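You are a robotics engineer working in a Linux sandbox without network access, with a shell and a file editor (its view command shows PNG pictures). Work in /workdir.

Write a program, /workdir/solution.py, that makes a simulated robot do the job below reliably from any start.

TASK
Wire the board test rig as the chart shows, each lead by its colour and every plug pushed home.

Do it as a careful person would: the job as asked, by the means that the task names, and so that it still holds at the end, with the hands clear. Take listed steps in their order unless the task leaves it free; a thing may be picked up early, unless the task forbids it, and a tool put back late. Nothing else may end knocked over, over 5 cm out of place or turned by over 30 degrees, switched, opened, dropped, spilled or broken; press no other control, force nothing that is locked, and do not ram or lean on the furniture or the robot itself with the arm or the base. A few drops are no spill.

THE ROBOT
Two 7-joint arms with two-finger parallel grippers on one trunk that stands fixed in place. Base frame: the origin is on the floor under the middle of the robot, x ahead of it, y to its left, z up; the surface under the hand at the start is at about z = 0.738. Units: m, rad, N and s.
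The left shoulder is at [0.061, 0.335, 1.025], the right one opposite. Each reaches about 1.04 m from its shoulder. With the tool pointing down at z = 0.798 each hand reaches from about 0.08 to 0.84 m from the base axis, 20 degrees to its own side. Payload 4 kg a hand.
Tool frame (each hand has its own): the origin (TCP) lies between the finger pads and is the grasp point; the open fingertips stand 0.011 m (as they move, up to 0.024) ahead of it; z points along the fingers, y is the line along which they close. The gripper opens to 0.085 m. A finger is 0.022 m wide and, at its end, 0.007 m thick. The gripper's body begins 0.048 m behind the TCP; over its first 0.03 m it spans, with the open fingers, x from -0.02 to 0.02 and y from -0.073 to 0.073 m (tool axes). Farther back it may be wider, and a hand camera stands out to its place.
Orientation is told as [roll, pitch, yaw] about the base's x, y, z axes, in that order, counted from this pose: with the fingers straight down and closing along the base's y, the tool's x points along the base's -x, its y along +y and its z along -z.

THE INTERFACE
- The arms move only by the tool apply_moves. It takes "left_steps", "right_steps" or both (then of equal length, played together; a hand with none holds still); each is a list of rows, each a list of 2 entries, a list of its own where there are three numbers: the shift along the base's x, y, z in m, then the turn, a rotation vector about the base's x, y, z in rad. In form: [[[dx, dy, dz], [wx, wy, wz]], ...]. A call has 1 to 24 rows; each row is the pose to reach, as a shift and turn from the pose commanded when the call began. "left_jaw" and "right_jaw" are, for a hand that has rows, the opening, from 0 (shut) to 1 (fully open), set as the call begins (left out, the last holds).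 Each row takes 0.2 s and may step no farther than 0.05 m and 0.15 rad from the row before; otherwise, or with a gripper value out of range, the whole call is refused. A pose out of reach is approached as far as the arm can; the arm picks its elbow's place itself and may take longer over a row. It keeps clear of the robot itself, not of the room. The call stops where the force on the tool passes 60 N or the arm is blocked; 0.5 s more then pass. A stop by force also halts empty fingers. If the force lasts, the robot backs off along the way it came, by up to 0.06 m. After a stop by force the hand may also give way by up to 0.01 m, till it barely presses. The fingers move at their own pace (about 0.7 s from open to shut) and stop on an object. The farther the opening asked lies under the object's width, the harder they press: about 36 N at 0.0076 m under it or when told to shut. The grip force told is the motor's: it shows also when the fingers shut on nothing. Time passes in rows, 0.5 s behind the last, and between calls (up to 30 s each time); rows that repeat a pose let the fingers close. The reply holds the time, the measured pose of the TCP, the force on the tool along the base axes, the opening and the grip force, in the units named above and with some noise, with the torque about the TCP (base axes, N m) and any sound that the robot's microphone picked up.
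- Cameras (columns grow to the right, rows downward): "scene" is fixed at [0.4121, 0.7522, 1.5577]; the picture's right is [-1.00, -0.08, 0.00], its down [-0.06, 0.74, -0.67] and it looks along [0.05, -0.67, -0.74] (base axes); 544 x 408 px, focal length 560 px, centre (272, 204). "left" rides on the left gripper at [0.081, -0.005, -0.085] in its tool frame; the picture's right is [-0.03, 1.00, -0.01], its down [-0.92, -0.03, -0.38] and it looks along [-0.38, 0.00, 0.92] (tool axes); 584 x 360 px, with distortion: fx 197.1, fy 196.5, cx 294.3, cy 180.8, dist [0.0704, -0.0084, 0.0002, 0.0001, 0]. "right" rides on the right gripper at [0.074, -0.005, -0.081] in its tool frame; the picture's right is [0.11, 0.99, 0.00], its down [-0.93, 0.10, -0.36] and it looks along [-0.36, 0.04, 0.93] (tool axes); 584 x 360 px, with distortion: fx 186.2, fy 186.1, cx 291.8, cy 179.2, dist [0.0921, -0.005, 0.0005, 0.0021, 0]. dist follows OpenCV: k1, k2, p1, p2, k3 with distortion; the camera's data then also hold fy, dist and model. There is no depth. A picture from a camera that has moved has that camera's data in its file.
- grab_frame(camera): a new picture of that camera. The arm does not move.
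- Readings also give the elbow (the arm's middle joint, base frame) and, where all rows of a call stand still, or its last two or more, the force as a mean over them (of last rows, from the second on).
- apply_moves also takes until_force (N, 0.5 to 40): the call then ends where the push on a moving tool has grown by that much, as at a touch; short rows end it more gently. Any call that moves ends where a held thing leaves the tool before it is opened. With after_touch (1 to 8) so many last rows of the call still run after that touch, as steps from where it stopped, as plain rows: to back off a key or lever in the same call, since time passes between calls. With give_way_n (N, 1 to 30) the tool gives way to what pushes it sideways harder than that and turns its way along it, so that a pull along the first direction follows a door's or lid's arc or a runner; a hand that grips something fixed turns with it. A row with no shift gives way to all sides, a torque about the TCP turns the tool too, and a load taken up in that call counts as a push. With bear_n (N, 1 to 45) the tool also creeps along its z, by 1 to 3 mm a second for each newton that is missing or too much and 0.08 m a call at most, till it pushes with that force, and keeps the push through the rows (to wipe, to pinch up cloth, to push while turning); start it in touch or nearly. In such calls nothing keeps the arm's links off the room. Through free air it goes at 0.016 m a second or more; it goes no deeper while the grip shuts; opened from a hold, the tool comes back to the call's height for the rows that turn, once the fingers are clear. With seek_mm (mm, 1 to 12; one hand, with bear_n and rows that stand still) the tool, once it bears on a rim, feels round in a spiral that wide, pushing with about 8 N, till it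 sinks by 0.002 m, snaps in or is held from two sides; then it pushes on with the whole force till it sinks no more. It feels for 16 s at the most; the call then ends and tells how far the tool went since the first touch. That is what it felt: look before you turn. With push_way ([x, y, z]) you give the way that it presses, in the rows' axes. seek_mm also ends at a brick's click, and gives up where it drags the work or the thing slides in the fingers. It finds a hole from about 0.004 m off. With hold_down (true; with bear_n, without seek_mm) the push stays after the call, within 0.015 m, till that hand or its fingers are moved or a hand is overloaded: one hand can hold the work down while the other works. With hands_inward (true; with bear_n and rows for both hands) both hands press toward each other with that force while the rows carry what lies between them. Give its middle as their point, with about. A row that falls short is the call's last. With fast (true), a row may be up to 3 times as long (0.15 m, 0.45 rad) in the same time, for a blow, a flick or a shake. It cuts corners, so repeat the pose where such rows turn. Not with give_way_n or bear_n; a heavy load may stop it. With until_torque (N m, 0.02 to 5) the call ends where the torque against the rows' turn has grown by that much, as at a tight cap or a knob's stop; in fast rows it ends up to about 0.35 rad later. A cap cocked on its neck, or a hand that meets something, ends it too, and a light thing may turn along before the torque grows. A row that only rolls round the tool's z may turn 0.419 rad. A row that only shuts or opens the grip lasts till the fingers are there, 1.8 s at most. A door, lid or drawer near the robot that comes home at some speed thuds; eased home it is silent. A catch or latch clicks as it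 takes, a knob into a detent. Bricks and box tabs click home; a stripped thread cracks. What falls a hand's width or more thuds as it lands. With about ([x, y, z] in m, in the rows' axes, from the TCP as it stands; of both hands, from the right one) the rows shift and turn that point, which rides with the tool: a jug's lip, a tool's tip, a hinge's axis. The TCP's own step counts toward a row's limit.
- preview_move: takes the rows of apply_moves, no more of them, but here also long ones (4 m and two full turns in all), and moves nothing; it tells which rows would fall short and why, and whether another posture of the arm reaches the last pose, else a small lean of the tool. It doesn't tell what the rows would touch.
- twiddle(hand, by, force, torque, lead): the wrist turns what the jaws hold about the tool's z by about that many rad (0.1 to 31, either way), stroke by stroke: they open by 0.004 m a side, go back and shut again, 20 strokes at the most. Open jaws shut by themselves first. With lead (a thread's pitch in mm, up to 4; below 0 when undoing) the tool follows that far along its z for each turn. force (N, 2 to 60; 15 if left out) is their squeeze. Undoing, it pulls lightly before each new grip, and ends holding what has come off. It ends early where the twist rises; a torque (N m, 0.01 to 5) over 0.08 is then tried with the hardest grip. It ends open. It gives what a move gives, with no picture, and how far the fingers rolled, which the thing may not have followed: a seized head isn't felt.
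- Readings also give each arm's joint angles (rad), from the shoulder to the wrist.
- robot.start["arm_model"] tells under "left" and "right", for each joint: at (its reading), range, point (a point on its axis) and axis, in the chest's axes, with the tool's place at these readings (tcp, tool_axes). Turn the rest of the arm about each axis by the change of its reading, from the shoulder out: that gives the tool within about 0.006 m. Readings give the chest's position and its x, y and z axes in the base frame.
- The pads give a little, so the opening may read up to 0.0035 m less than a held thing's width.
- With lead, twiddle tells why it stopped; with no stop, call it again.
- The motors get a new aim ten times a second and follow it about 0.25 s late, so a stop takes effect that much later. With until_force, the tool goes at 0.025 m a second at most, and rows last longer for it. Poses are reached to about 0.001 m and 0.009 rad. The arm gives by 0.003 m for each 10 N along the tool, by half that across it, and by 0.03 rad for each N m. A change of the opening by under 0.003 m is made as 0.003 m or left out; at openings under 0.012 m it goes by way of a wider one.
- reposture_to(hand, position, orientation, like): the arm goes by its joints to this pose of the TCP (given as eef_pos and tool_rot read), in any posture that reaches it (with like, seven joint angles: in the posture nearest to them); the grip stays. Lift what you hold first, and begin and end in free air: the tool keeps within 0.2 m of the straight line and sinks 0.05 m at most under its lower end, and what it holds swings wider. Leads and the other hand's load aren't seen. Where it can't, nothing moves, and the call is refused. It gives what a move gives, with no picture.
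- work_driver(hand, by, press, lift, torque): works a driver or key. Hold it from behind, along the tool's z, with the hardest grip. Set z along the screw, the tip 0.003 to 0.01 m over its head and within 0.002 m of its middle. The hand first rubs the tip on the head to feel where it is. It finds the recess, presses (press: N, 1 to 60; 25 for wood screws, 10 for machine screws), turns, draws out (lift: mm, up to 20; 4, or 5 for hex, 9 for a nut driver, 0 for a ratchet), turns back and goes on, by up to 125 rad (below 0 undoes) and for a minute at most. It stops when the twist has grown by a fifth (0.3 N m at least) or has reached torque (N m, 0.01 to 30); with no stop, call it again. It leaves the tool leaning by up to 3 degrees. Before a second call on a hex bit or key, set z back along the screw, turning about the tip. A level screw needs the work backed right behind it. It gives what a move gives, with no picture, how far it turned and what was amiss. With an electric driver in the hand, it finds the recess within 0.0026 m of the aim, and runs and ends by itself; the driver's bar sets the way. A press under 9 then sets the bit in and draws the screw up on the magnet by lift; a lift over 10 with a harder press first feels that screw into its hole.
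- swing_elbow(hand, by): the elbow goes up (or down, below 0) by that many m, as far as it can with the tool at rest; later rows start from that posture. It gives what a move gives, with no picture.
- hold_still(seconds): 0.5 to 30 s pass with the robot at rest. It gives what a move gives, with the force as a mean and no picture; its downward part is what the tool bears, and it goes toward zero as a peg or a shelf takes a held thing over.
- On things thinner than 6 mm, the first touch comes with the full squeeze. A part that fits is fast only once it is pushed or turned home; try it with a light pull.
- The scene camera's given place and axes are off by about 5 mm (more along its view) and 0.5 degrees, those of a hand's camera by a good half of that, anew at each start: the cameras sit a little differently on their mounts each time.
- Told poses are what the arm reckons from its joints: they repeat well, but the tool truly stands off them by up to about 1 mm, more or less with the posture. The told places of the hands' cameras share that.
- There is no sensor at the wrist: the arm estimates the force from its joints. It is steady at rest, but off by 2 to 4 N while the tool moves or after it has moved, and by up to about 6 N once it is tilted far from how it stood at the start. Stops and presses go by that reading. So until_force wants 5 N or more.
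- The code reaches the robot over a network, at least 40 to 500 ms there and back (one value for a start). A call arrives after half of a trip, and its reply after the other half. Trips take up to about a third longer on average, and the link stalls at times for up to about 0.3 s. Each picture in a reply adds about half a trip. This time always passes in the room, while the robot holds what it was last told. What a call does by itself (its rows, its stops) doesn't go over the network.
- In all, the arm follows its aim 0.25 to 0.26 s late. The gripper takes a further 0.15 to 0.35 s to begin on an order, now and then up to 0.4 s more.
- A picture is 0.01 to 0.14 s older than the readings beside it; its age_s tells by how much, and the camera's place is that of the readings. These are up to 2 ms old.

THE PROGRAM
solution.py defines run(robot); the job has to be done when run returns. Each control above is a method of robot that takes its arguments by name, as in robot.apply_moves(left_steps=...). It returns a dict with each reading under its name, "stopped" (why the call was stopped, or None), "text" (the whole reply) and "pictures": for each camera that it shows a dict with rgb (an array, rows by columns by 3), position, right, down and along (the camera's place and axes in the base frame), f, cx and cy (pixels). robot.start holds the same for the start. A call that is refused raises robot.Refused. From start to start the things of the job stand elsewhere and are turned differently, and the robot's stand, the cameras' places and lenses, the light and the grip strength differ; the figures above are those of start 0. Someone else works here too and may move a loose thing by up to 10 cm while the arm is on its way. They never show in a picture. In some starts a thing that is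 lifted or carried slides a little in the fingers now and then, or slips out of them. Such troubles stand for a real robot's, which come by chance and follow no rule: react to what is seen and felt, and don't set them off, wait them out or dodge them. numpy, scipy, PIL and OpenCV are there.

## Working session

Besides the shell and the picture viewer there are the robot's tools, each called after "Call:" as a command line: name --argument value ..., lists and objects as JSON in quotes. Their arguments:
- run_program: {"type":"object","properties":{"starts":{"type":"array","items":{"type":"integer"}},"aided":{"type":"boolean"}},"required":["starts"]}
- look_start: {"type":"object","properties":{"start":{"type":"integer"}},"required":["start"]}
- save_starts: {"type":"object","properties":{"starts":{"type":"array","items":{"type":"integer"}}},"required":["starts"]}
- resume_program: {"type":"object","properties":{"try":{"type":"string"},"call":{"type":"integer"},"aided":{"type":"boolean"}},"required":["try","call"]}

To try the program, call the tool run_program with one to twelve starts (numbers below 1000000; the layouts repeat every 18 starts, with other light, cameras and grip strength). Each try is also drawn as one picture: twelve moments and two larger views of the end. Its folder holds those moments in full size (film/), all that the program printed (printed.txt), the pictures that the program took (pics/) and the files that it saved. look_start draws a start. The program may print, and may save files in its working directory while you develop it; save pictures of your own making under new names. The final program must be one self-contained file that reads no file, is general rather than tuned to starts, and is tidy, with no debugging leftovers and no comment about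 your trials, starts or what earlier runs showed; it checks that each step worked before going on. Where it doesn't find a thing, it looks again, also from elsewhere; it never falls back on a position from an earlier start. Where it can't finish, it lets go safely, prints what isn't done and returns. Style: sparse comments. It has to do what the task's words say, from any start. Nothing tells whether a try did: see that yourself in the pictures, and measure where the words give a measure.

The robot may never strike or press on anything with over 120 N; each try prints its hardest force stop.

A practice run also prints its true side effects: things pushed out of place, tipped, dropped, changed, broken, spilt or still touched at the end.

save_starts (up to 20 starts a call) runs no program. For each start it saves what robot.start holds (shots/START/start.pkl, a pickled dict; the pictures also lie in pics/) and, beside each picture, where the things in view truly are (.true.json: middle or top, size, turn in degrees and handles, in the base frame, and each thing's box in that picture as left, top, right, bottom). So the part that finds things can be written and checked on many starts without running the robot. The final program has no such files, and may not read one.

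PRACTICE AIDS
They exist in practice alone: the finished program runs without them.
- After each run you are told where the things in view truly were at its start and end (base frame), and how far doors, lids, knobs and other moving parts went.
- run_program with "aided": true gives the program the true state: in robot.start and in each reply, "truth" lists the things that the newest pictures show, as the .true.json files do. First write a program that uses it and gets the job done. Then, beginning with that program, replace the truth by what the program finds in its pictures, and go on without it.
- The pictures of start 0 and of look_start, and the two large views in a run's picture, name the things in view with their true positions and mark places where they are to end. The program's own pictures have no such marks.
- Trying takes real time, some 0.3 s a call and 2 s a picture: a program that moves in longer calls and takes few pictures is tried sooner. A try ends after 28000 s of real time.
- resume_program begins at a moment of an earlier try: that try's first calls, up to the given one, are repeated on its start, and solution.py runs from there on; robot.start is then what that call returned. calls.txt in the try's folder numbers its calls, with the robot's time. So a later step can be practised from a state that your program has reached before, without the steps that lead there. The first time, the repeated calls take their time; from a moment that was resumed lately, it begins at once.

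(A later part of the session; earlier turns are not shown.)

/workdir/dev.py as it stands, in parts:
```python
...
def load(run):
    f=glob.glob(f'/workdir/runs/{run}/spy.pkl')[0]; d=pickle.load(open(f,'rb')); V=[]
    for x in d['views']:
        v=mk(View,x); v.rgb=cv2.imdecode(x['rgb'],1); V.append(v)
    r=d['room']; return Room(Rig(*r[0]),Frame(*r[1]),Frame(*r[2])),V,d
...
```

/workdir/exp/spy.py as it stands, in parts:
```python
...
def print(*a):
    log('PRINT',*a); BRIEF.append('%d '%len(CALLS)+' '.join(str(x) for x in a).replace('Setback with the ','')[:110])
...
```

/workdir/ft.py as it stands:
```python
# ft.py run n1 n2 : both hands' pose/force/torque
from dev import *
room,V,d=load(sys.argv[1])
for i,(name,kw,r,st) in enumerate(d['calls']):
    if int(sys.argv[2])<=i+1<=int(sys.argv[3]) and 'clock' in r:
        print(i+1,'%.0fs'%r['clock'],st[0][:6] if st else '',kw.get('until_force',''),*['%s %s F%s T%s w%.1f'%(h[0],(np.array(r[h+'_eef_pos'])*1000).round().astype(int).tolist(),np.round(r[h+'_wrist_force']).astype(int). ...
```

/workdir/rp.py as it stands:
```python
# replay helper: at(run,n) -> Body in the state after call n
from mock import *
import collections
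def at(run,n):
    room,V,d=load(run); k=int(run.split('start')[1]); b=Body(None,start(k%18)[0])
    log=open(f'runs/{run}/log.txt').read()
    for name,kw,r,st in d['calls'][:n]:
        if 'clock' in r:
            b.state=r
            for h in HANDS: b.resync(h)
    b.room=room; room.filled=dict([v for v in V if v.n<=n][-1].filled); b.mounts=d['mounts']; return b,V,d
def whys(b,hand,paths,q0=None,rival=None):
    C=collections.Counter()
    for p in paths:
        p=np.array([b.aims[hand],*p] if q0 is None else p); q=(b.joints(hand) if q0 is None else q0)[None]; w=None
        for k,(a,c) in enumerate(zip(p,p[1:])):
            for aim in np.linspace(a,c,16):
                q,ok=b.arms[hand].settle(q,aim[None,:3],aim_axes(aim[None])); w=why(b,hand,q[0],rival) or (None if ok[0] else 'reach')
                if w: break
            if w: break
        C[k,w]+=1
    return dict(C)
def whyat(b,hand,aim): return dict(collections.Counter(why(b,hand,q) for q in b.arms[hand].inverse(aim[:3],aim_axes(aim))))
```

```bash
cd /workdir && cat src/e_plugs.py src/b_room.py
```

```text
from d_motion import *

# Lengths of body and pin, width and height as it lies, and the pin's width (m).
Kind = namedtuple("Kind", "name body pin width height pin_width")
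BANANA = Kind("banana", 0.026, 0.017, 0.0096, 0.0096, 0.004)
BARREL = Kind("barrel", 0.026, 0.010, 0.0100, 0.0100, 0.0055)
USB_KINDS = [Kind("wide", 0.024, 0.009, 0.016, 0.0085, 0.012), Kind("wide", 0.024, 0.009, 0.0085, 0.016, 0.0045),
             Kind("slim", 0.022, 0.0065, 0.012, 0.0065, 0.0083), Kind("slim", 0.022, 0.0065, 0.0065, 0.012, 0.0025)]
CORD = Kind("cord", 0.0, 0.0, 0.0034, 0.0034, 0.0)
# The leads' log colours against the bench's wood, less the part that goes with the colour of the regulator's pale top.
TINTS = {"white": (0.23, -0.01, -0.01), "grey": (-0.08, -0.04, -0.09), "black": (-0.74, -0.02, -0.03), "red": (-0.45, 0.72, 0.37),
         "yellow": (-0.16, 0.11, 0.84), "green": (-0.43, -0.58, 0.07), "blue": (-0.35, -0.29, -0.6)}
TINT_WEIGHTS = np.float32([1, 3, 2])

# The middle of the body, the direction of the pin, and how well it matched.
Plug = namedtuple("Plug", "colour kind centre axis score")


def kinds_of(colour):
    return {"grey": [BARREL], "white": USB_KINDS}.get(colour, [BANANA])


def look_alikes(colour):
    return ["white", "grey"] if colour in ("white", "grey") else [colour]


def crosswise(kind):
    """The same plug, turned a quarter round its pin."""
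    return USB_KINDS[USB_KINDS.index(kind) ^ 1] if kind in USB_KINDS else kind


def disc(radius):
    return cv2.getStructuringElement(cv2.MORPH_ELLIPSE, (2 * radius + 1, 2 * radius + 1))


class Ground:
    """What a picture shows of the bench's top, as contrast against the bare wood."""

    def __init__(self, view, room):
        self.view, self.table, rig, rays = view, room.rig.table, room.rig, view.all_rays()
        self.tints = {colour: (0.7 * room.pale + tint) * TINT_WEIGHTS for colour, tint in TINTS.items()}
        points, height = view.on_plane(rays, rig.table), view.pos[2] - rig.table
        chart = np.array([[0, -CHART_WIDTH / 2, 0], [CHART_DEPTH, CHART_WIDTH / 2, 0.02]])
        self.valid = (view.past_fingers(rays) & past_rig(view, rig, rays) & (room.on_bench(points) > 0.004)
                      & ~hits_box(room.chart, chart, view.pos, rays, 0.01)
                      & (np.linalg.norm(points - view.pos, axis=-1) < min(0.5, 2.2 * height)))
        colour = log_colour(view.rgb)
        smooth = cv2.blur(colour, (3, 3))
        wood = np.median(smooth[self.valid], 0) if self.valid.any() else 0
        coloured = self.valid & (np.linalg.norm((smooth - wood) * [0, 3, 2], axis=-1) > 0.6)
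        radius = round(0.016 * view.f[0] / height)
        self.valid &= cv2.dilate(cv2.erode(coloured.astype(np.uint8), disc(radius)), disc(2 * radius)) == 0
        for weights, limit, size in (((0.4, 3, 2), 0.55, 41), (TINT_WEIGHTS, 0.33, 21)):
            odd = ~self.valid | (np.linalg.norm((smooth - wood) * np.float32(weights), axis=-1) > limit)
            bare = (1 - cv2.dilate(odd.astype(np.float32), disc(2)))[..., None]
            wood = (spread(smooth * bare, size) + 0.01 * wood) / (spread(bare, size)[..., None] + 0.01)
        self.contrast = (colour - wood) * TINT_WEIGHTS * self.valid[..., None]

    def sample(self, points):
        contrast, seen = self.view.sample(points, self.contrast)
        seen &= self.view.sample(points, self.valid.astype(np.float32))[0] > 0.99
        return contrast * seen[..., None], seen


def spread(image, size):
    return cv2.blur(cv2.blur(image, (size, size)), (size, size))


def share_of(contrast, tint):
    """How much of each pixel has this tint."""
    tint = np.float32(tint)
    size = np.linalg.norm(tint)
    part = contrast @ tint / size ** 2
    stray = np.linalg.norm(contrast - part[..., None] * tint, axis=-1) / (0.25 + 0.45 * size * part.clip(0, 1))
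    return (part.clip(0, 1.5) * np.exp(-stray ** 4)).astype(np.float32)


def outline(kind, along, across, slant=(0.0, 0.0)):
    """A plug's picture and the weight of each place in it, seen at a slant along and across it."""
    def ramp(x):
        return np.clip(0.5 + x / 0.002, 0, 1)

    boxy = kind.width != kind.height
    half = kind.width / 2 if not boxy else (kind.width * np.cos(slant[1]) + kind.height * abs(np.sin(slant[1]))) / 2
    across = np.abs(across)
    bulge = kind.height / 2 * abs(np.tan(slant[0])) * (1 if boxy else np.sqrt(np.clip(1 - (across / half) ** 2, 0, 1)))
    behind, ahead = -along - kind.body / 2, along - kind.body / 2
    body = ramp(half - across) * ramp(bulge - np.maximum(ahead, behind))
    tail = (along < 0) * ramp(0.0017 + 0.0012 * ramp(0.008 - behind) - across)
    pin = (along > 0) * ramp(kind.pin - ahead) * ramp(kind.pin_width / 2 - across)
    weight = (across < half + 0.003) & (behind < 0.013) & (ahead < kind.pin + 0.004)
    weight &= (across < 0.006) | (np.maximum(behind, ahead) < 0.006)
    return np.maximum.reduce([body, tail, 0.2 * pin]).astype(np.float32), weight.astype(np.float32)


def likeness(image, shape, weight):
    """Correlation of a picture with a shape at every place; faint patterns count for little."""
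    weight = weight / weight.sum()
    shape = shape - (shape * weight).sum()
    mean, square = cv2.filter2D(image, -1, weight), cv2.filter2D(image ** 2, -1, weight)
    return cv2.filter2D(image, -1, shape * weight) / np.sqrt((square - mean ** 2 + 0.01) * (shape ** 2 * weight).sum())


def heading(axis):
    return np.arctan2(axis[1], axis[0])


def spot_plugs(ground, colour):
    """Rough places of this colour's plugs in one picture."""
    step, found = 0.0015, []
    grid = plane_grid(np.array([*ground.view.pos[:2], ground.table + 0.005]), 0.36, 0.36, step)
    share = share_of(ground.sample(grid)[0], ground.tints[colour])
    thick = cv2.GaussianBlur(cv2.erode(share, disc(1)), (0, 0), 2.5) - cv2.blur(share, (21, 21))
    peaks = np.argwhere((thick == cv2.dilate(thick, disc(4))) & (thick > 0.06))
    offsets = np.mgrid[-24:25, -24:25].transpose(1, 2, 0) * step
    turns_tried = np.radians(np.arange(0, 360, 10.0))
    shapes = [(kind, turn, outline(kind, *(offsets @ rot_z(turn)[:2, :2]).transpose(2, 0, 1)))
              for kind in kinds_of(colour)[:3] for turn in turns_tried if len(peaks)]
    for i, j in sorted(peaks, key=lambda at: -thick[tuple(at)])[:7]:
        patch = cv2.getRectSubPix(share, (65, 65), (float(j), float(i)))
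        scores = np.array([likeness(patch, *shape)[24:41, 24:41] for _, _, shape in shapes])
        for _ in range(2):
            k, a, b = np.unravel_index(scores.argmax(), scores.shape)
            kind, turn, _ = shapes[k]
            if scores[k, a, b] > 0.45:
                found.append(Plug(colour, kind, grid[i, j] + [(a - 8) * step, (b - 8) * step, 0], rot_z(turn)[:, 0], scores[k, a, b]))
            scores[:, np.abs((np.mgrid[:17, :17].transpose(1, 2, 0) - [a, b]) @ rot_z(turn)[:2, 1]) < 5] = 0
    return found


def match_plug(ground, plug, reach):
    """The plug moved and turned across the line of sight to where it matches the picture best."""
    step, ray = 0.0006, unit(plug.centre - ground.view.pos)
    across = unit(np.cross(ray, plug.axis))
    slant = np.arcsin(np.clip([ray @ plug.axis, across[2]], -0.8, 0.8))
    a, b = np.mgrid[-60:61, -24:25] * step
    shape, weight = outline(plug.kind, a, b, slant)
    core = ground.sample(plug.centre + a[46:75, 21:28, None] * plug.axis + b[46:75, 21:28, None] * across)[0]
    tint, usual = np.median(core, (0, 1)) + 1e-6, ground.tints[plug.colour]
    n = round(reach / step)
    a, b = np.mgrid[-60 - n:61 + n, -24 - n:25 + n] * step
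    turns_tried, results = np.linspace(-0.15, 0.15, 7), []
    for turn in turns_tried:
        u, v = np.array([[np.cos(turn), np.sin(turn)], [-np.sin(turn), np.cos(turn)]]) @ [plug.axis, across]
        share = share_of(ground.sample(plug.centre + a[..., None] * u + b[..., None] * v)[0], tint)
        at, score = peak(likeness(share, shape, weight)[60:-60, 24:-24])
        results.append((score, plug.centre + (at - n) * step @ [u, v]))
    scores = np.array([score for score, _ in results])
    k = scores.argmax()
    turn = turns_tried[k]
    if 0 < k < 6 and scores[k - 1:k + 2].min() > 0:
        turn += 0.025 * (scores[k - 1] - scores[k + 1]) / min(scores[k - 1] - 2 * scores[k] + scores[k + 1], -1e-9)
    hue = np.arccos(np.clip(unit(tint) @ unit(usual), -1, 1))
    depth = np.log(np.linalg.norm(tint) / np.linalg.norm(usual))
    return plug._replace(centre=results[k][1], axis=plug.axis * np.cos(turn) + across * np.sin(turn),
                         score=scores[k] - 0.6 * hue ** 2 - 0.35 * depth ** 2)


def laid_flat(ground, plug):
    """The plug put back on the bench along the line of sight."""
    rays = plug.centre + np.outer([-0.01, 0.01], plug.axis) - ground.view.pos
    ends = ground.view.on_plane(rays, ground.table + plug.kind.height / 2)
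    return plug._replace(centre=ends.mean(0), axis=unit(ends[1] - ends[0]))


def overlap(a, b):
    gap = b.centre - a.centre
    return abs(gap @ a.axis) < 0.02 and abs(np.cross(a.axis, gap)[2]) < 0.007


def refit(ground, plug, reach, colours):
    """The best match near a plug, of any of these colours and their kinds, either way round."""
    tries = [laid_flat(ground, plug._replace(colour=colour, kind=kind, axis=sign * plug.axis))
             for colour in colours for kind in kinds_of(colour) for sign in (1, -1)]
    return laid_flat(ground, max((match_plug(ground, one, reach) for one in tries), key=lambda one: one.score))


def clutter(ground, points, colours):
    """Which points of a grid are taken by things of these colours, and which are hidden."""
    contrast, seen = ground.sample(points)
    return np.max([share_of(contrast, ground.tints[colour]) for colour in colours], 0) > 0.45, ~seen


def finger_room(ground, plug):
    """How crowded it is where the fingers come down beside a plug, and the best opening for them."""
    options = []
    for play, cost in ((0.007, 0.0), (0.004, 0.02)):
        across = plug.kind.width / 2 + np.arange(0.0035, play + 0.008, 0.001)
        along = plug.kind.body / 2 + np.arange(-0.011, 0.016, 0.001)
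        points = (plug.centre + along[:, None, None] * plug.axis
                  + np.concatenate([across, -across])[:, None] * np.cross(UP, plug.axis))
        taken, hidden = clutter(ground, points, ground.tints)
        taken |= np.linalg.norm(ground.sample(points)[0], axis=-1) > 0.3
        options.append((taken.mean() + 0.25 * hidden.mean() + cost, plug.kind.width + 2 * play))
    return min(options)


def find_plugs(ground, colours):
    """The plugs that lie on the bench in a picture, clearest first."""
    found = [refit(ground, rough, 0.005, look_alikes(colour)) for colour in colours for rough in spot_plugs(ground, colour)]
    kept = []
    for plug in sorted(found, key=lambda plug: -plug.score):
        wanted = sum(known.colour == plug.colour for known in kept) < 2
        if wanted and plug.score > 0.63 and not any(overlap(known, plug) for known in kept):
            kept.append(plug)
    return [plug for plug in kept if plug.colour in colours]


def find_cords(ground, colour):
    """Places where a cord of this hue lies by itself."""
    grid = plane_grid(np.array([*ground.view.pos[:2], ground.table + CORD.height / 2]), 0.25, 0.25, 0.001)
    contrast, seen = ground.sample(grid)
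    share, strength = share_of(contrast, ground.tints[colour]), np.linalg.norm(contrast, axis=-1) + ~seen
    turns_tried, scores = np.radians(np.arange(0, 180, 7.5)), []
    for turn in turns_tried:
        along, across, _ = np.abs(plane_grid(0, 0.025, 0.025, 0.001) @ rot_z(turn)).astype(np.float32).transpose(2, 0, 1)
        weight = np.float32((along < 0.018) & (across < 0.014))
        beside = weight * (across > 0.004)
        scores.append(likeness(share, np.exp(-(across / 0.0025) ** 2), weight) - cv2.filter2D(strength, -1, beside / beside.sum()))
    best, turn, found = np.max(scores, 0), turns_tried[np.argmax(scores, 0)], []
    for i, j in np.argwhere((best == cv2.dilate(best, disc(8))) & (best > 0.55)):
        axis = rot_z(turn[i, j])[:, 0]
        tint = ground.sample(grid[i, j] + np.linspace(-0.015, 0.015, 20)[:, None, None] * axis)[0].mean((0, 1))
        if max(ground.tints, key=lambda name: tint @ unit(ground.tints[name])) in look_alikes(colour):
            found.append(Plug(colour, CORD, grid[i, j], axis, best[i, j]))
    return found
from b_rig import *

BENCH_DEPTH, BENCH_WIDTH = 0.79, 1.24
CHART_WIDTH, CHART_HEIGHT, CHART_DEPTH, CHART_LEAN = 0.42, 0.265, 0.195, np.radians(30)
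# The chart draws the rig: scale, and the place of the rig's middle, up its face and to the left.
CHART_SCALE, CHART_MIDDLE = np.array([1.107, 1.075]), np.array([0.142, 0.0])
INKS = {"red": (190, 55, 55), "black": (45, 48, 55), "yellow": (210, 190, 55), "green": (55, 145, 85), "blue": (55, 90, 185)}
BANANA_SOCKETS = [name for name, socket in SOCKETS.items() if socket[2] in (RED, BLACK)]
MODULE_BOX = np.array([[-0.1, -0.17, -RIG_HEIGHT], [0.1, 0.17, 0]])
BOARD_BOX = np.array([[-0.11, -0.18, -RIG_HEIGHT], [0.11, 0.18, 0.012 - RIG_HEIGHT]])


def hits_box(frame, box, origin, rays, margin):
    origin, rays = frame.local(origin), rays @ frame.axes + 1e-9
    near, far = (box[0] - margin - origin) / rays, (box[1] + margin - origin) / rays
    return np.minimum(near, far).max(-1).clip(0) < np.maximum(near, far).min(-1)


def past_rig(view, rig, rays):
    return ~hits_box(rig, MODULE_BOX, view.pos, rays, 0.003) & ~hits_box(rig, BOARD_BOX, view.pos, rays, 0.003)


def wood_colour(view, rig):
    """The log colour of the bench beside the rig, if the picture shows enough of it."""
    rays = view.all_rays()
    x, y, _ = np.abs(rig.local(view.on_plane(rays, rig.table))).transpose(2, 0, 1)
    beside = view.past_fingers(rays) & past_rig(view, rig, rays) & (x < 0.14) & (y > 0.2) & (y < 0.4)
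    return log_colour(np.median(view.rgb[beside], 0)) if beside.sum() > 500 else None


def pale_tint(views, rig):
    """The log colour of the regulator's top against the wood."""
    top, tints = plane_grid(rig.world([0.059, -0.006, 0]), 0.035, 0.06, 0.004), []
    for view in views:
        (rgb, seen), wood = view.sample(top), wood_colour(view, rig)
        seen &= view.past_fingers(top - view.pos)
        if seen.mean() > 0.5 and wood is not None:
            tints.append(log_colour(np.percentile(rgb[seen], 70, axis=0)) - wood)
    if not tints:
        raise Trouble("the bench doesn't show beside the rig")
    return np.median(tints, 0)


def find_bench(views, rig):
    """The frame at the bench's near right corner, from the edges of its top."""
    step, best, images = 0.006, (0.0, None), []
    depth, width = round(BENCH_DEPTH / step), round(BENCH_WIDTH / step)
    for view in views:
        rays, wood = view.all_rays(), wood_colour(view, rig)
        if wood is not None:
            clear = view.past_fingers(rays) & past_rig(view, rig, rays)
            images.append((view, np.where(clear[..., None], log_colour(cv2.blur(view.rgb, (3, 3))) - wood, np.nan)))
    for yaw in np.radians(np.arange(-30, 31, 1.0)):
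        grid = plane_grid(rig.world([0, 0, -RIG_HEIGHT]) + 0.125 * rot_z(yaw)[:, 0], 0.54, 0.85, step, yaw)
        edges = np.zeros((2, 2) + grid.shape[:2], np.float32)
        looks = np.ones((2, 1) + grid.shape[:2], np.float32)
        for view, image in images:
            colour, seen = view.sample(grid, image)
            wooden = np.exp(-(colour ** 2) @ np.float32([2, 20, 20]))
            for axis in (0, 1):
                jump = np.sqrt((np.roll(colour, 1, axis) - np.roll(colour, -1, axis)) ** 2 @ np.float32([1, 4, 4]))
                looks[axis] += seen & np.isfinite(jump)
                for end, inward in enumerate((-3, 3)):
                    edges[axis, end] += np.nan_to_num(np.clip(jump - 0.06, 0, 0.2) * seen * np.roll(wooden, inward, axis))
        edges /= looks
        rows, columns = edges[0].cumsum(2), edges[1].cumsum(1)
        rows, columns = rows[:, :, width:] - rows[:, :, :-width], columns[:, depth:] - columns[:, :-depth]
        score = rows[0, :-depth] + 0.5 * rows[1, depth:] + columns[0, :, :-width] + columns[1, :, width:]
        at = np.unravel_index(score.argmax(), score.shape)
        if score[at] > best[0]:
            best = (score[at], Frame(*grid[at], yaw))
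    if best[1] is None:
        raise Trouble("the bench's edges don't show")
    return best[1]


def chart_dots():
    """Where the chart marks the banana sockets, in the frame at the middle of its foot."""
    up, left = (np.array([SOCKETS[name][0] for name in BANANA_SOCKETS]) / 1000 * CHART_SCALE + CHART_MIDDLE).T
    return np.column_stack([up * np.sin(CHART_LEAN), left, up * np.cos(CHART_LEAN)])


def find_chart(views, rig, bench):
    """The chart's frame, from the pattern of its dots."""
    images = []
    for view in views:
        paper = np.log(view.rgb.min(-1) + np.float32(12))
        blobs = cv2.GaussianBlur(paper, (0, 0), 6) - cv2.GaussianBlur(paper, (0, 0), 2)
        images.append(np.clip(blobs, 0, 0.4) * view.past_fingers(view.all_rays()))

    def score(places, yaw):
        points = places.reshape(-1, 1, 3) + chart_dots() @ rot_z(yaw).T
        return np.sqrt(sum(np.multiply(*view.sample(points, image)) for view, image in zip(views, images))).mean(1)

    places = plane_grid(rig.world([0, 0, -RIG_HEIGHT]) + 0.22 * bench.axes[:, 0], 0.14, 0.25, 0.005, bench.yaw).reshape(-1, 3)
    yaws = bench.yaw + np.radians(np.arange(-30, 31, 2.0))
    scores = np.array([score(places, yaw) for yaw in yaws])
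    turn, at = np.unravel_index(scores.argmax(), scores.shape)
    start = np.array([*places[at, :2], yaws[turn]])
    x, y, yaw = minimize(lambda p: -score(np.array([*p[:2], rig.table]), p[2])[0], start, method="Nelder-Mead", options={
        "initial_simplex": start + np.vstack([np.zeros(3), np.diag([0.003, 0.003, 0.02])])}).x
    return Frame(x, y, rig.table, yaw)


def read_chart(views, chart):
    """The two sockets of each lead, or None where the chart can't be made out."""
    dots = chart.world(chart_dots())
    ring = np.array([[np.sin(CHART_LEAN) * np.sin(a), np.cos(a), np.cos(CHART_LEAN) * np.sin(a)]
                     for a in np.linspace(0, 2 * np.pi, 16, endpoint=False)]) @ chart.axes.T
    total, count = 0, 0
    for view in views:
        ink, paper = [view.sample(dots[:, None] + radius * ring) for radius in (0.003, 0.013)]
        seen = paper[1].all(1) & view.past_fingers(dots[:, None] + 0.013 * ring - view.pos).all(1)
        total += seen[:, None] * (log_colour(ink[0].mean(1)) - log_colour(np.percentile(paper[0], 70, axis=1)))
        count += seen[:, None]
    if not np.all(count):
        return None
    inks = np.repeat(log_colour(list(INKS.values())) - log_colour([195] * 3), 2, 0)
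    tints = total / np.maximum(np.linalg.norm(total, axis=1, keepdims=True), 0.4 * count)
    likeness = tints @ inks.T / np.linalg.norm(inks, axis=1)
    order = linear_sum_assignment(-likeness.T)[1]
    if likeness[order, range(len(order))].min() < 0.8:
        return None
    wiring = {colour: [BANANA_SOCKETS[i] for i in pair] for colour, pair in zip(INKS, order.reshape(-1, 2))}
    return {**wiring, "grey": ["DC OUT", "DC IN"], "white": ["FLASHER USB", "JIG USB"]}
```

```bash
cd /workdir
cat ev.py | head -40; python3 ev.py '038_start73*'; cat lg.sh; cat exp/spy.py; cat mm.sh; cat src/f_survey.py
```

```text
# ev.py runglob : compact event list
import sys,glob,re
SH=[("laid out anew","RELAY"),("ran round a foot","foot"),("heard coming out","POPPED"),("Not done","NOTDONE"),("doesn't hold it","badhold"),("came down on","landed"),("second plug doesn't","NO2"),("isn't where it seemed","refit"),("finds no clear way on","noway"),("held thing left","DROP"),("no arm can get","noarm"),("didn't go into","NOSEAT"),("no plug ","NO1"),("no place to pass","nopass")]
for r in sorted(glob.glob('runs/'+sys.argv[1]+'/log.txt')):
    out=[];last=''
    for l in open(r):
        m=re.match(r'(\d+) \d+s +(\S+)(.*)',l)
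        if not m: continue
        n,w,rest=m.groups()
        if w=='PRINT':
            s=[b for a,b in SH if a in rest]; c=re.search(r'the (\w+) lead',rest)
            e='%s/%s@%s'%(c.group(1)[:3]+c.group(1)[-1] if c else '',s[0] if s else rest[-70:],last)
        elif w.startswith('['):
            e=' '.join(k for k in ('snap','pop','thud') if re.search('heard:.*'+k,rest))
            if e=='snap': e='+'+sock if len(sys.argv)>2 else ''
            for a,b in (('leant','LEANT'),('blocked','BLOCKED'),('out of reach','reach')):
                if a in rest: e+=b+'@'+w[2:-2]
            if 'leave_plug' in w and 'stopped' in rest: e+='caught'
            if not e: continue
        elif w=='rig':
            if 'MOVED' not in rest and 'None' not in rest: continue
            e='rig'+rest.split('{')[0].replace('MOVED','').strip()
        elif w=='Traceback': e='TRACEBACK'
        else:
            last=w
            if w=='insert': sock=rest.split('[')[0].strip().replace(' ','')
            if w not in('unplug','drag','free_lead','step_rig'): continue
            e=w
        if out and out[-1][1]==e: out[-1][2]+=1
        else: out.append([n,e,1])
    print(r[5:-8]+':',' '.join('%s:%s%s'%(n,e,'*%d'%k if k>1 else '') for n,e,k in out),'\n')
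038_start73: 74:whie/NOSEAT@push_home 178:drag*4 285:unplug 290:pop 302:whie/RELAY@leave_plug 421:rigNone None*2 467:drag 

# lg.sh run start n1 n2 [width]
awk -v a=$3 -v b=$4 '$1>=a && $1<=b' runs/$1_start$2/log.txt | sed "s/  */ /g; s/\['\([a-z_]*\)'\]/\1/; s/\[ /[/g; s/stopped in row/stop/; s/(.* hand)//" | cut -c1-${5:-170}
import pickle,time,traceback,sys
np.set_printoptions(precision=4,suppress=True,linewidth=200)
LOG=[]; VIEWS=[]; CALLS=[]; STACK=[]; CTX={}; BRIEF=[]
_print=print
def log(*a): LOG.append('%d %.0fs '%(len(CALLS),CTX.get('clock',0))+' '.join(str(x) for x in a))
def print(*a):
    log('PRINT',*a); BRIEF.append('%d '%len(CALLS)+' '.join(str(x) for x in a).replace('Setback with the ','')[:110])
class Spy:
    def __init__(s,robot): s.r=robot; s.Refused=robot.Refused; s.start=robot.start
    def __getattr__(s,name):
        def f(**kw):
            if CTX.get('clock',0)>TIME_LIMIT: raise SystemError('time')
            r=getattr(s.r,name)(**kw); CALLS.append((name,kw,{k:v for k,v in r.items() if k not in('pictures','text')},STACK[-1:]))
            if 'clock' in r:
                CTX['clock']=r['clock']; h='left' if 'left_steps' in kw or kw.get('hand')=='left' else 'right'
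                F=np.array(r[h+'_wrist_force'])
                extra=[l[:150] for l in r['text'].split('\n') if not l.startswith(('left_','right_','left joints','right joints','chest','clock','hardest','stops so'))]
                if extra or np.linalg.norm(F)>7 or kw.get(h+'_jaw')==0 or 'bear_n' in kw: log(' ',STACK[-1:],h,np.array(r[h+'_eef_pos']),'F',F,'w',r[h+'_width'],{k:v for k,v in kw.items() if k in('seek_mm','bear_n')} or '',*extra)
            elif 'heard' in r['text']: log('  frame:',r['text'])
            return r
        return f
def brief(a):
    if isinstance(a,Plug): return '%s/%s%.0f %s hd%.0f s%.2f'%(a.colour,a.kind.name,a.kind.width*1000,a.centre.round(4),np.degrees(heading(a.axis)),a.score)
    if isinstance(a,np.ndarray) and a.size<7: return a.round(4)
    if isinstance(a,float): return round(a,4)
    return a if isinstance(a,(str,bool)) else ''
def traced(owner,name):
    f=getattr(owner,name)
    def g(s,*a,**k):
        log(' '*len(STACK)+name,*map(brief,a)); STACK.append(name); CTX[owner.__name__]=s
        try: return f(s,*a,**k)
        finally:
            if name in SNAP: STACK.append('after_'+name); CTX['Body'].look('scene'); STACK.pop()
            STACK.pop()
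    setattr(owner,name,g)
SNAP=('finish_lead','begin_lead','lay_aside','free_lead'); TIME_LIMIT=2200
for o,names in ((Job,'begin_lead finish_lead take_plug fetch_near move_aside lay_aside clear_hands check_rig look_around'),(Hands,'pick drag close_view lay_out hand_over insert push_home put_down unplug regrip step_rig free_lead pull leave_plug')):
    for n in names.split():
        if hasattr(o,n): traced(o,n)
_look=Body.look
def look(s,camera):
    CTX['Body']=s; v=_look(s,camera); d=dict(v.__dict__); d['rgb']=cv2.imencode('.png',v.rgb)[1]
    hold=CTX['Hands'].hold if 'Hands' in CTX else None
    j=CTX.get('Job'); VIEWS.append(dict(d,place=j and j.loose_ends.get(j.colour),n=len(CALLS),camera=camera,tag=(STACK or ['survey'])[-1],hold=hold and (hold.hand,tuple(hold.kind),*hold[2:]),poses={h:s.pose(h) for h in HANDS},colour=getattr(CTX.get('Job'),'colour',None),filled=dict(s.room.filled) if s.room else {},rig=s.room and (*s.room.rig.centre,s.room.rig.yaw))); return v
Body.look=look
_grip=Body.grip
def grip(s,hand,opening):
    if STACK[-1:]==['hand_over'] and opening==0: STACK.append('hov_at'); s.look(hand); STACK.pop()
    _grip(s,hand,opening)
Body.grip=grip
_fr=Room.follow_rig
def fr(s,view,*a):
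    old=s.rig; r=_fr(s,view,*a)
    log('  rig',r and ((r.centre-old.centre)[:2]*1000).round(1),r and round(np.degrees(r.yaw-old.yaw),1),'MOVED'*(s.rig is not old),{n:round(float(s.rig_top.bareness(view,r or old,n)),2) for n in SOCKETS} if STACK[-1]=='check_rig' else '')
    return r
Room.follow_rig=fr
_run=run
def run(robot):
    t=time.time()
    try: _run(Spy(robot))
    except Exception: log(traceback.format_exc()); BRIEF.append(traceback.format_exc().strip().split("\n")[-1])
    room=CTX['Body'].room
    pickle.dump(dict(views=VIEWS,calls=CALLS,mounts=CTX['Body'].mounts,pale=room.pale,room=[(*f.centre,f.yaw) for f in (room.rig,room.bench,room.chart)]),open('spy.pkl','wb'))
    open('log.txt','w').write('\n'.join(LOG)+'\n')
    _print('\n'.join(BRIEF[-1:]),'\n%d setbacks, %.0f s sim, %.0f s real'%(len(BRIEF),CTX['clock'],time.time()-t))
(timeout 560 python3 md.py $1 0 1 2 3 4 5 6 7 8 > tmp/m1.txt 2>&1 & timeout 560 python3 md.py $1 9 10 11 12 13 14 15 16 17 > tmp/m2.txt 2>&1; wait); cat tmp/m1.txt tmp/m2.txt | sed 's/array//g; s/Setback with the//; s/  */ /g' | grep -v "^ *$" | awk "!s[\$0]++" | cut -c1-250 | head -24
from e_plugs import *

CAMERAS = ("scene", *HANDS)
SIDES = {"left": 1, "right": -1}
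GIVING_YAW = {"left": 1.5 * np.pi, "right": 0.5 * np.pi}


def park(body, hand, busy):
    """Takes an arm up and away from where the other one is going to reach."""
    now, height = body.aims[hand], body.room.rig.top + 0.22
    lane = np.linspace(body.arms[other(hand)].shoulder[:2], busy[:2], 12)

    def crowding(postures):
        centres = spheres(*body.arms[hand].forward(np.array(postures))[::2])
        gaps = np.linalg.norm(centres[..., None, :2] - lane, axis=-1).min(-1) - ARM_RADII
        return 12 * np.maximum(0.31 - gaps[:, :16].min(1), 0) + 30 * np.maximum(0.19 - gaps.min(1), 0)

    if crowding([body.joints(hand)])[0] > 0.25 or now[2] < height - 0.08:
        places = [now[:2]] + [[x, SIDES[hand] * y] for x in (0.2, 0.28, 0.38, 0.5, 0.62) for y in (0.24, 0.32, 0.4, 0.48, 0.56)]
        aims = np.array([[[*place, height, yaw, 0, 0]] for place in places for yaw in (now[3], GIVING_YAW[hand])])
        plans = body.plan(hand, aims, np.zeros(len(aims)))
        extras = crowding([plan.posture for plan in plans]) if plans else []
        body.start_best([plan._replace(cost=plan.cost + extra) for plan, extra in zip(plans, extras)])


def settle_rig(rig, views):
    """The rig's pose and the cameras' mounts from the rings in (hand, view) pairs, and the views that show them."""
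    guesses = [rig] + [guess for score, guess in (spot_rig(view) for _, view in views[2::3]) if score > 0.6]
    rig = max(guesses, key=lambda guess: sum(len(find_rings(view, guess, 0.016)) for _, view in views[1::2]))
    mounts = {hand: np.zeros(6) for hand in HANDS}
    for reach in (0.016, 0.004):
        shots = [(hand, view, find_rings(corrected(view, mounts[hand]), rig, reach)) for hand, view in views]
        shots = [shot for shot in shots if len(shot[2]) >= 4]
        if any(sum(shot[0] == hand for shot in shots) < 2 for hand in HANDS):
            raise Trouble("the rig's sockets don't show")
        rig, mounts, _ = adjust(rig, shots)
    return rig, mounts, [corrected(view, mounts[hand]) for hand, view, _ in shots]


def sight_rig(body):
    """The rig's rough pose; the hands go up and apart if they hide it."""
    for x, y, z in ((0.4, 0.25, 1.1), (0.3, 0.2, 1.12), (0.5, 0.3, 1.14), (0.5, 0.2, 1.1)):
        score, rig = max((spot_rig(body.look(camera)) for camera in CAMERAS), key=lambda found: found[0])
        if score > 0.7:
            return rig
        for hand in sorted(HANDS, key=lambda hand: SIDES[hand] * body.aims[hand][1]):
            body.travel(hand, [x, SIDES[hand] * y, z, body.aims[hand][3], 0, 0])
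    raise Trouble("the rig isn't in sight")


def measure_room(body, rig):
    """Measures rig and bench, and calibrates the hands' cameras on the rig."""
    body.mounts = {hand: np.zeros(6) for hand in HANDS}
    wall = min(-0.48, body.state["right_elbow"][1] - 0.12, body.aims["right"][1] - 0.13)
    room = body.room = Room(rig, Frame(0, wall, rig.table, 0), Frame(*rig.centre[:2] + [0.13, 0], rig.table, 0))
    views, around = [], [(hand, body.look(hand)) for hand in HANDS]
    for hand in sorted(HANDS, key=lambda hand: abs(body.aims[hand][1] - rig.centre[1])):
        park(body, other(hand), rig.centre)
        around.append((other(hand), body.look(other(hand))))
        for distance, yaws, pitches in ((0.25, [0, 20, 40], [-25, -10]), (0.22, [85, 60, 110], [15, 0, -15]),
                                        (0.2, [175, 150, 200], [25, 35]), (0.32, [175, 150, 200], [35, 45])):
            try:
                views.append((hand, body.look_at(hand, rig.centre, distance, yaws, pitches)))
            except Trouble as trouble:
                print("Skipping a view of the rig: %s." % trouble)
    room.rig, body.mounts, clear = settle_rig(rig, views)
    room.pale, room.rig_top = pale_tint(clear, room.rig), RigTop(clear, room.rig)
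    room.bench = find_bench([corrected(view, body.mounts[hand]) for hand, view in around + views], room.rig)


def consult_chart(body):
    room, views = body.room, []
    hand = min(HANDS, key=lambda hand: abs(body.aims[hand][1] - room.rig.centre[1]))
    for offset, distance in (((0.15, -0.05, -0.03), 0.27), ((0.18, -0.08, 0.03), 0.3), ((0.1, 0, -0.03), 0.3),
                             ((0.2, 0.02, 0.06), 0.3), ((0.08, -0.12, -0.03), 0.25)):
        views.append(body.look_at(hand, room.rig.centre + room.bench.axes @ offset, distance, [180, 160, 200], [60, 50]))
        chart = find_chart(views, room.rig, room.bench)
        wiring = read_chart(views, chart)
        if wiring:
            room.chart = chart
            return wiring
    raise Trouble("the chart can't be read")


def survey(body):
    """Gets to know the room; tells the two sockets of each lead."""
    for _ in range(3):
        try:
            measure_room(body, sight_rig(body))
            return consult_chart(body)
        except Trouble as trouble:
            print("Looking again, as %s." % trouble)
    return None
```

```bash
cd /workdir && bash lg.sh 038 73 40 130 200; cat md.py | head -60; ls runs/038_start73
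```

```text
41 102s pick right [0.5669 -0.2558 0.7676] F [1.2 -0.9 0.2] w 0.0093 
41 102s pull [0.5671 -0.2551 0.7982 1.1229 0. 0. ] [0.5967 -0.2244 0.8432 1.2849 0.7 0. ] [0.5449 -0.4005 0.9978 1.2849 0.7 0. ] [0.4889 -0.2304 1.1779 1.5708 -0.4 0. ]
42 126s hand_over FLASHER USB [0.0166 0.0364 0.035 ]
47 138s hand_over left [0.5657 0.0743 1.2219] F [-1.2 4.5 1.7] w 0.0159 
50 144s lay_out 
52 151s insert FLASHER USB [0.0166 0.0364 0.035 ]
54 154s rig [1.1 -0.1] 0.0 
55 156s push_home [0.4624 0.2134 0.828 3.0176 0. 0. ] 
56 160s push_home left [0.4622 0.2146 0.8273] F [-1.5 1.3 3.8] w 0.0159 {'bear_n': 28, 'seek_mm': 1.5} the left tool went since the first touch: [0.0003, 0.0007, -0.004] stop 4 : it sank and bears aga
57 162s push_home left [0.4631 0.2164 0.8184] F [-0.3 4. 27.8] w 0.0159 {'bear_n': 45}
61 170s push_home [0.4624 0.2134 0.828 3.0176 0. 0. ] 
62 188s push_home left [0.4598 0.2139 0.8197] F [0.8 -2. 5.7] w 0.0159 {'bear_n': 34, 'seek_mm': 2.5} the left tool went since the first touch: [-0.0026, 0.0002, -0.0033]
64 191s push_home left [0.4593 0.2145 0.8185] F [-7.1 3.7 44. ] w 0.0159 {'bear_n': 45}
68 199s push_home [0.4624 0.2134 0.828 3.0176 0. 0. ] 
69 217s push_home left [0.4629 0.2169 0.82 ] F [-4.4 0.2 8.9] w 0.0159 {'bear_n': 40, 'seek_mm': 4} the left tool went since the first touch: [0.0002, 0.0026, -0.0011]
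71 219s push_home left [0.4635 0.2176 0.8184] F [-4.8 4.6 41.3] w 0.0159 {'bear_n': 45}
74 222s PRINT Setback with the white lead: the plug didn't go into FLASHER USB.
74 222s lay_aside
74 222s put_down 0.4
78 231s clear_hands
83 239s check_rig
85 244s rig [0.9 0.6] 0.0 {'DC OUT': 0.93, 'DC IN': 0.96, 'REGULATOR +': 0.95, 'REGULATOR -': 0.0, 'AMMETER IN': 0.0, 'AMMETER OUT': 0.0, 'FLASHER USB': 0.97, 'JIG USB': 0.93, 'BAT -': 0.69, 'BAT +': 
85 244s begin_lead
85 244s look_around 
89 252s take_plug 
89 252s close_view right blue/banana10 [0.4537 -0.2604 0.7486] hd-13 s0.91 
91 270s pick right blue/banana10 [0.455 -0.2604 0.7486] hd-12 s0.94 0.0236 
94 275s pick right [0.4694 -0.2637 0.7677] F [0.3 -0.1 -1.2] w 0.0096 
94 275s pull [0.4702 -0.2637 0.7982 2.9245 0. 0. ] [0.4702 -0.2637 0.8282 2.9245 0. 0. ] [0.4764 -0.253 0.9457 2.4733 -0.1333 0. ] [0.4889 -0.2316 1.1808 1.5708 -0.4 0. ]
95 292s hand_over VOLTMETER + [0.0209 -0.0341 0.035 ]
102 310s hand_over left [0.5655 0.0749 1.2209] F [-1.6 4.5 1.5] w 0.0096 
105 317s lay_out 
107 324s insert VOLTMETER + [0.0209 -0.0341 0.035 ]
109 328s rig [0.2 0.5] 0.0 
110 330s push_home [0.407 -0.0686 0.828 3.8749 0. 0. ] 
111 335s push_home left [0.4069 -0.0692 0.8276] F [-0.8 2.3 0.5] w 0.0096 {'bear_n': 28, 'seek_mm': 4} the left tool went since the first touch: [-0.0002, -0.0004, -0.0062] heard: snap stop 4 : it san
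111 335s leave_plug VOLTMETER +
116 342s finish_lead
116 342s fetch_near [0.5411 -0.2885 0.7438] blue
121 351s take_plug 
121 351s close_view right blue/banana10 [0.5528 -0.2543 0.7486] hd-47 s0.92 
124 358s pick right blue/banana10 [0.5524 -0.254 0.7486] hd-47 s0.94 0.0236 [0.4065 -0.0694 0.7938]
127 363s pick right [0.5628 -0.2654 0.7683] F [0.9 -0.4 -1. ] w 0.0099 
128 367s hand_over TEST + [-0.0794 0.0099 0.11 ]
from rp import *
import collections,mock
_ho=Hands.hold_out
def ho(s,socket,slack,spot,a):
    t=other(s.hold.hand)
    try: r=_ho(s,socket,slack,spot,a); ok='ok'
    except Trouble: ok='FAIL'; raise
    finally:
        if spot is not None and ok!='ok': print('  ',ok,t,socket,spot.round(2),'reach %.2f'%np.linalg.norm((spot-s.body.arms[t].shoulder)[:2]))
    return r
Hands.hold_out=ho
_ch=Body.choose
def ch(s,hand,paths,costs,rival=None):
    try: return _ch(s,hand,paths,costs,rival)
    except Trouble:
        C=collections.Counter()
        for p in paths[::max(1,len(paths)//45)][:45]:
            p=np.array([s.aims[hand],*p]); q=s.joints(hand)[None]; w=None
            for k,(a,b) in enumerate(zip(p,p[1:])):
                for aim in np.linspace(a,b,12):
                    q,ok=s.arms[hand].settle(q,aim[None,:3],aim_axes(aim[None])); w=why(s,hand,q[0]) or (None if ok[0] else 'reach')
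                    if w: break
                if w: break
            C[k,w]+=1
        print('   why',dict(C),np.round(list(s.aims.values()),2).tolist()); raise
Body.choose=ch
_pp=Hands.close_view
def pp(s,hand,plug,anchor):
    b=s.body; keep=[]; _p=b.plan
    b.plan=lambda h,paths,costs:(keep.append(paths),_p(h,paths,costs))[1]
    r=_pp(s,hand,plug,anchor); del b.plan
    if not r:
        P=keep[0]; Q=b.arms[hand].inverse(P[0][0][:3],aim_axes(P[0][0])); C=collections.Counter(); Q=Q[np.isfinite(b.risk(hand,Q))] if len(Q) else Q
        for q in Q[::3]: C.update(whys(b,hand,P[::max(1,len(P)//7)],q))
        print('   nopick',plug.colour,plug.centre.round(2),round(np.degrees(heading(plug.axis))),whyat(b,hand,P[0][0]),C.most_common(6),b.aims[other(hand)].round(2))
    return r
Hands.close_view=pp
for k in sys.argv[2:]: trial(int(k),int(sys.argv[1]))
calls.txt
film
film.png
log.txt
pics
printed.txt
solution.py
spy.pkl
```

```bash
cd /workdir && python3 ft.py 038_start73 73 80; cat rp.py; python3 - <<'E'
import json,glob
for k in range(18):
    f=glob.glob('shots/%d/**/*scene*.true.json'%k,recursive=True)
    d=json.load(open(f[0]))
    if k==0: print(type(d), (list(d)[:20] if isinstance(d,dict) else d[:2]))
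E
```

```text
73 222s insert  l [462, 219, 850] F[-1, 2, -1] T[-0.4, -0.1, -0.1] w15.9 r [620, -400, 1014] F[0, 0, -1] T[-0.1, 0.1, -0.0] w30.0 
75 228s put_do  l [553, 440, 785] F[-1, 1, -1] T[-0.1, -0.2, -0.0] w15.9 r [620, -400, 1014] F[1, 0, -1] T[-0.1, 0.3, 0.1] w30.0 
76 229s put_do  l [553, 440, 785] F[0, 1, -1] T[-0.1, -0.1, 0.0] w27.6 r [620, -400, 1014] F[1, 0, -1] T[-0.1, 0.3, 0.0] w30.0 
77 231s put_do  l [554, 441, 944] F[1, 2, 0] T[-0.1, 0.0, -0.1] w27.9 r [620, -400, 1014] F[1, 1, 0] T[-0.2, 0.3, 0.1] w30.0 
79 233s clear_  l [553, 440, 944] F[0, 1, 0] T[-0.0, -0.0, -0.0] w39.6 r [620, -400, 1014] F[1, 1, 0] T[-0.2, 0.3, 0.1] w30.0 
80 233s clear_  l [553, 440, 944] F[0, 1, 0] T[-0.1, -0.0, -0.0] w39.6 r [620, -400, 1014] F[1, 1, 0] T[-0.2, 0.3, 0.1] w30.0 
# replay helper: at(run,n) -> Body in the state after call n
from mock import *
import collections
def at(run,n):
    room,V,d=load(run); k=int(run.split('start')[1]); b=Body(None,start(k%18)[0])
    log=open(f'runs/{run}/log.txt').read()
    for name,kw,r,st in d['calls'][:n]:
        if 'clock' in r:
            b.state=r
            for h in HANDS: b.resync(h)
    b.room=room; room.filled=dict([v for v in V if v.n<=n][-1].filled); b.mounts=d['mounts']; return b,V,d
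def whys(b,hand,paths,q0=None,rival=None):
    C=collections.Counter()
    for p in paths:
        p=np.array([b.aims[hand],*p] if q0 is None else p); q=(b.joints(hand) if q0 is None else q0)[None]; w=None
        for k,(a,c) in enumerate(zip(p,p[1:])):
            for aim in np.linspace(a,c,16):
                q,ok=b.arms[hand].settle(q,aim[None,:3],aim_axes(aim[None])); w=why(b,hand,q[0],rival) or (None if ok[0] else 'reach')
                if w: break
            if w: break
        C[k,w]+=1
    return dict(C)
def whyat(b,hand,aim): return dict(collections.Counter(why(b,hand,q) for q in b.arms[hand].inverse(aim[:3],aim_axes(aim))))
<class 'dict'> ['time_s', 'things']
```

```bash
cd /workdir && cat mock.py | head -90; python3 - <<'E'
import json,glob
for k in range(18):
    f=glob.glob('shots/%d/**/*.true.json'%k,recursive=True)
    seen={}
    for g in f:
        for t in json.load(open(g))['things']:
            seen[t['name']]=t
    if k==0: print(list(seen)); print(seen[list(seen)[0]])
    print(k,[ (n,t.get('middle') or t.get('top')) for n,t in seen.items() if 'cloth' in n])
E
```

```text
import os; os.environ['OMP_NUM_THREADS']=os.environ['OPENBLAS_NUM_THREADS']='1'
from dev import *
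import f_survey,g_hands,h_job,traceback
VERB=0
ROOMS=pickle.load(open('rooms.pkl','rb'))
WIRING={'grey':['DC OUT','DC IN'],'red':['REGULATOR +','AMMETER IN'],'black':['REGULATOR -','BAT -'],'yellow':['AMMETER OUT','BAT +'],'green':['TEST -','VOLTMETER -'],'blue':['TEST +','VOLTMETER +'],'white':['FLASHER USB','JIG USB']}
def things(s):
    T=[]
    for k in (s%18,s%18+18):
        for f in glob.glob(f'/workdir/shots/{k}/pics/*.true.json'):
            d=json.load(open(f)); T+=d['things'] if isinstance(d,dict) else d
    return T
class Mock:
    class Refused(Exception): pass
    def __init__(s,k):
        s.start=start(k)[0]; s.b=Body(None,s.start); s.q={h:s.b.joints(h) for h in HANDS}; s.told=dict(s.b.told); s.w={h:0.085 for h in HANDS}; s.t=0; s.rep=0; s.gw=0.0096; s.n=0; s.where=[]
    def reply(s,text=''):
        r={'stopped':None,'text':text,'clock':s.t}; s.n+=1
        for h in HANDS:
            P,_,R=s.b.arms[h].forward(s.q[h][None]); r[h+'_eef_pos']=P[0,7]; r[h+'_elbow']=P[0,3]; r[h+'_tool_rot']=Rotation.from_matrix(R[0]@DOWN).as_euler('xyz'); r[h+'_joint angles']=s.q[h]; r[h+'_width']=s.w[h]; r[h+'_wrist_force']=[0,0,0]
        return r
    def apply_moves(s,**k):
        text=''
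        for h in HANDS:
            if h+'_jaw' in k: s.w[h]=k[h+'_jaw']*0.085 or (s.gw2 if s.w[other(h)]==s.gw else s.gw); s.t+=0.5
            p0,R0=s.told[h]; last=np.zeros(3),np.eye(3)
            for d,w in k.get(h+'_steps',[]):
                assert np.linalg.norm(d-last[0])<0.05 and np.linalg.norm(rotvec(rot(w)@last[1].T))<0.15; last=np.array(d),rot(w)
                s.told[h]=p0+d,rot(w)@R0; q,ok=s.b.arms[h].settle(s.q[h][None],*s.told[h],6); s.t+=0.2
                if not ok[0] or s.b.arms[h].slack(q)[0]<-0.01: text='out of reach'; s.told[h]=[x[0] for x in s.b.arms[h].forward(s.q[h][None])[::2]]; s.told[h][0]=s.told[h][0][7]; break
                s.q[h]=q[0]
        s.t+=0.8; r=s.reply(text)
        if k.get('bear_n',0)>20: r['heard']='snap'; s.t+=5
        return r
    def reposture_to(s,hand,position,like,orientation):
        s.told[hand]=np.array(position),Rotation.from_euler('xyz',orientation).as_matrix()@DOWN
        s.where.append((s.n,[f.name for f in traceback.extract_stack() if f.name not in ('go','start_best','take_up','reposture_to','look_at','look_down')][-1],hand[0]))
        s.t+=np.abs(s.q[hand]-like).max()/0.33+1; s.rep+=1; s.q[hand]=s.b.arms[hand].settle(np.array([like]),*s.told[hand])[0][0]; return s.reply()
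    def grab_frame(s,camera): s.t+=0.5; return s.start
def trial(k,seed=0):
    rng=np.random.default_rng(k+100*seed); m=Mock(k); rig,bench=ROOMS[k]; T=things(k)
    ch=[t for t in T if 'chart' in t['name']]
    chart=Frame(*bench.world([0.41,bench.local(rig.centre)[1],0])[:2],rig.table,bench.yaw+rng.uniform(-.2,.2))
    f_survey.spot_rig=lambda v:(1,rig); f_survey.settle_rig=lambda r,v:(rig,{h:np.zeros(6) for h in HANDS},[]); f_survey.RigTop=lambda *a:type('T',(),{'bareness':lambda *a:0})(); Room.follow_rig=lambda s,v,*a:s.rig; f_survey.pale_tint=lambda *a:0; f_survey.find_bench=lambda *a:bench; f_survey.find_chart=lambda *a:chart; f_survey.read_chart=lambda *a:WIRING
    room=Room(rig,bench,chart); P={}
    for c in ORDER:
        L=[t for t in T if t['name'].startswith(c) and 'lead' in t['name']]; P[c]=[]
        for t in truth(k):
            if t['name'].startswith(c) and L: P[c].append(Plug(c,kinds_of(c)[:2][-1],at_height(t['centre'],rig.table+0.005),unit(at_height(np.subtract(t['centre'],L[0]['centre']),0)),0.9))
        while not P[c]:
            p=rig.world([rng.uniform(-.15,.2),rng.uniform(.25,.48)*(1 if c in('grey','red','yellow') else -1),-0.045])
            if room.on_bench(p)>0.12 and room.distance(p+0.1*UP)>0.09 and p[0]<0.72: P[c].append(Plug(c,kinds_of(c)[rng.integers(len(kinds_of(c)[:2]))],p,rot_z(rng.uniform(0,6.3))[:,0],0.9))
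    body=Body(m,m.start); J=[]
    def fp(g,colours):
        j=J[0]
        if j.colour and len(j.free_sockets(j.colour))==1:
            kd=[x for x in kinds_of(j.colour) if x.name!={'FLASHER USB':'slim','JIG USB':'wide'}.get(j.free_sockets(j.colour)[0])]
            return [Plug(j.colour,kd[rng.integers(len(kd))],at_height(j.loose_ends[j.colour],rig.table+0.005),rot_z(rng.normal()*0.7)@unit(at_height(j.loose_ends[j.colour]-rig.centre,0)),0.9)]
        return [p for c in colours for p in P[c]]
    def rf(g,p,*a): m.gw=p.kind.width; m.gw2=p.kind.height; return p
    g_hands.Ground=h_job.Ground=lambda *a:1; h_job.find_plugs=fp; h_job.refit=rf; h_job.finger_room=lambda g,p:(float(room.from_board(p.centre)<0.03)*.05,0.024); h_job.clutter=lambda g,G,c:(cv2.resize(rng.uniform(0,1,(8,14)),G.shape[1::-1])*0.04>rng.uniform(0,1,G.shape[:2]),np.zeros(G.shape[:2],bool)); g_hands.find_ring=lambda v,r,n,reach:(r.socket(n),1)
    t0=time.time()
    h_job.find_cords=lambda *a:[]
    def att(self,step):
        try: step()
        except Trouble as e:
            tb=traceback.extract_tb(sys.exc_info()[2]); print('\n  ',k,self.colour,e,[f'{f.name}' for f in tb[1:]],np.round(list(body.aims.values()),2).tolist() if VERB else '')
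            if step.__name__ in('begin_lead','finish_lead') and 'forced' not in str(e):
                self.hands.hold=None; body.heard+='snapsnap'; self.room.filled[self.free_sockets(self.colour)[0]]=self.colour
                if self.free_sockets(self.colour): self.room.filled[self.free_sockets(self.colour)[0]]=self.colour
            return False
        return True
    Job.attempt=att; Job.check_rig=lambda s:None
    try:
        w=f_survey.survey(body); ts=m.t; J.append(Job(body,w)); J[0].work(); [J[0].look_around(i) for i in range(4)]
        print(k,'%.0fs r%d;'%(m.t,m.rep),flush=True,end=' ')
    except Trouble as e:
        tb=traceback.extract_tb(sys.exc_info()[2]); print(k,'FAIL',e,[f'{f.name}:{f.lineno}' for f in tb[1:]],np.round(list(body.aims.values()),2).tolist(),flush=True)
if __name__=='__main__':
    for k in sys.argv[2:]: trial(int(k),int(sys.argv[1]))
def why(b,hand,q,rival=None):
    arm=b.arms[hand]; P,_,R=arm.forward(q[None]); C=spheres(P,R)[0]; g=b.room.distance(C)-ARM_RADII
    O=spheres(*b.arms[other(hand)].forward(b.joints(other(hand))[None])[::2])[0]; ap=np.linalg.norm(C[:,None]-O,axis=-1)-ARM_RADII-ARM_RADII[:,None]
    sl=np.minimum(q-arm.limits[:,0],arm.limits[:,1]-q)
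    return 'room%d'%g.argmin() if g.min()<0 else 'j%d'%sl.argmin() if sl.min()<0 else 'other%d-%d'%np.unravel_index(ap.argmin(),ap.shape) if ap.min()<0.015 and rival is not False else None
['grey test lead', 'grey barrel plug', 'red test lead', 'red banana plug', 'yellow test lead', 'yellow banana plug', 'black test lead', 'black banana plug', 'blue test lead', 'blue banana plug', 'green test lead']
{'name': 'grey test lead', 'centre': [0.74, 0.143, 0.74], 'corners': [[0.718, 0.22, 0.743], [0.728, 0.081, 0.739], [0.767, 0.087, 0.739], [0.746, 0.224, 0.743]], 'top_z': 0.743, 'box': [283, 228, 351, 254]}
0 []
1 []
2 []
3 []
4 []
5 []
6 []
7 []
8 []
9 []
10 []
11 []
12 []
13 []
14 []
15 []
16 []
17 []
```

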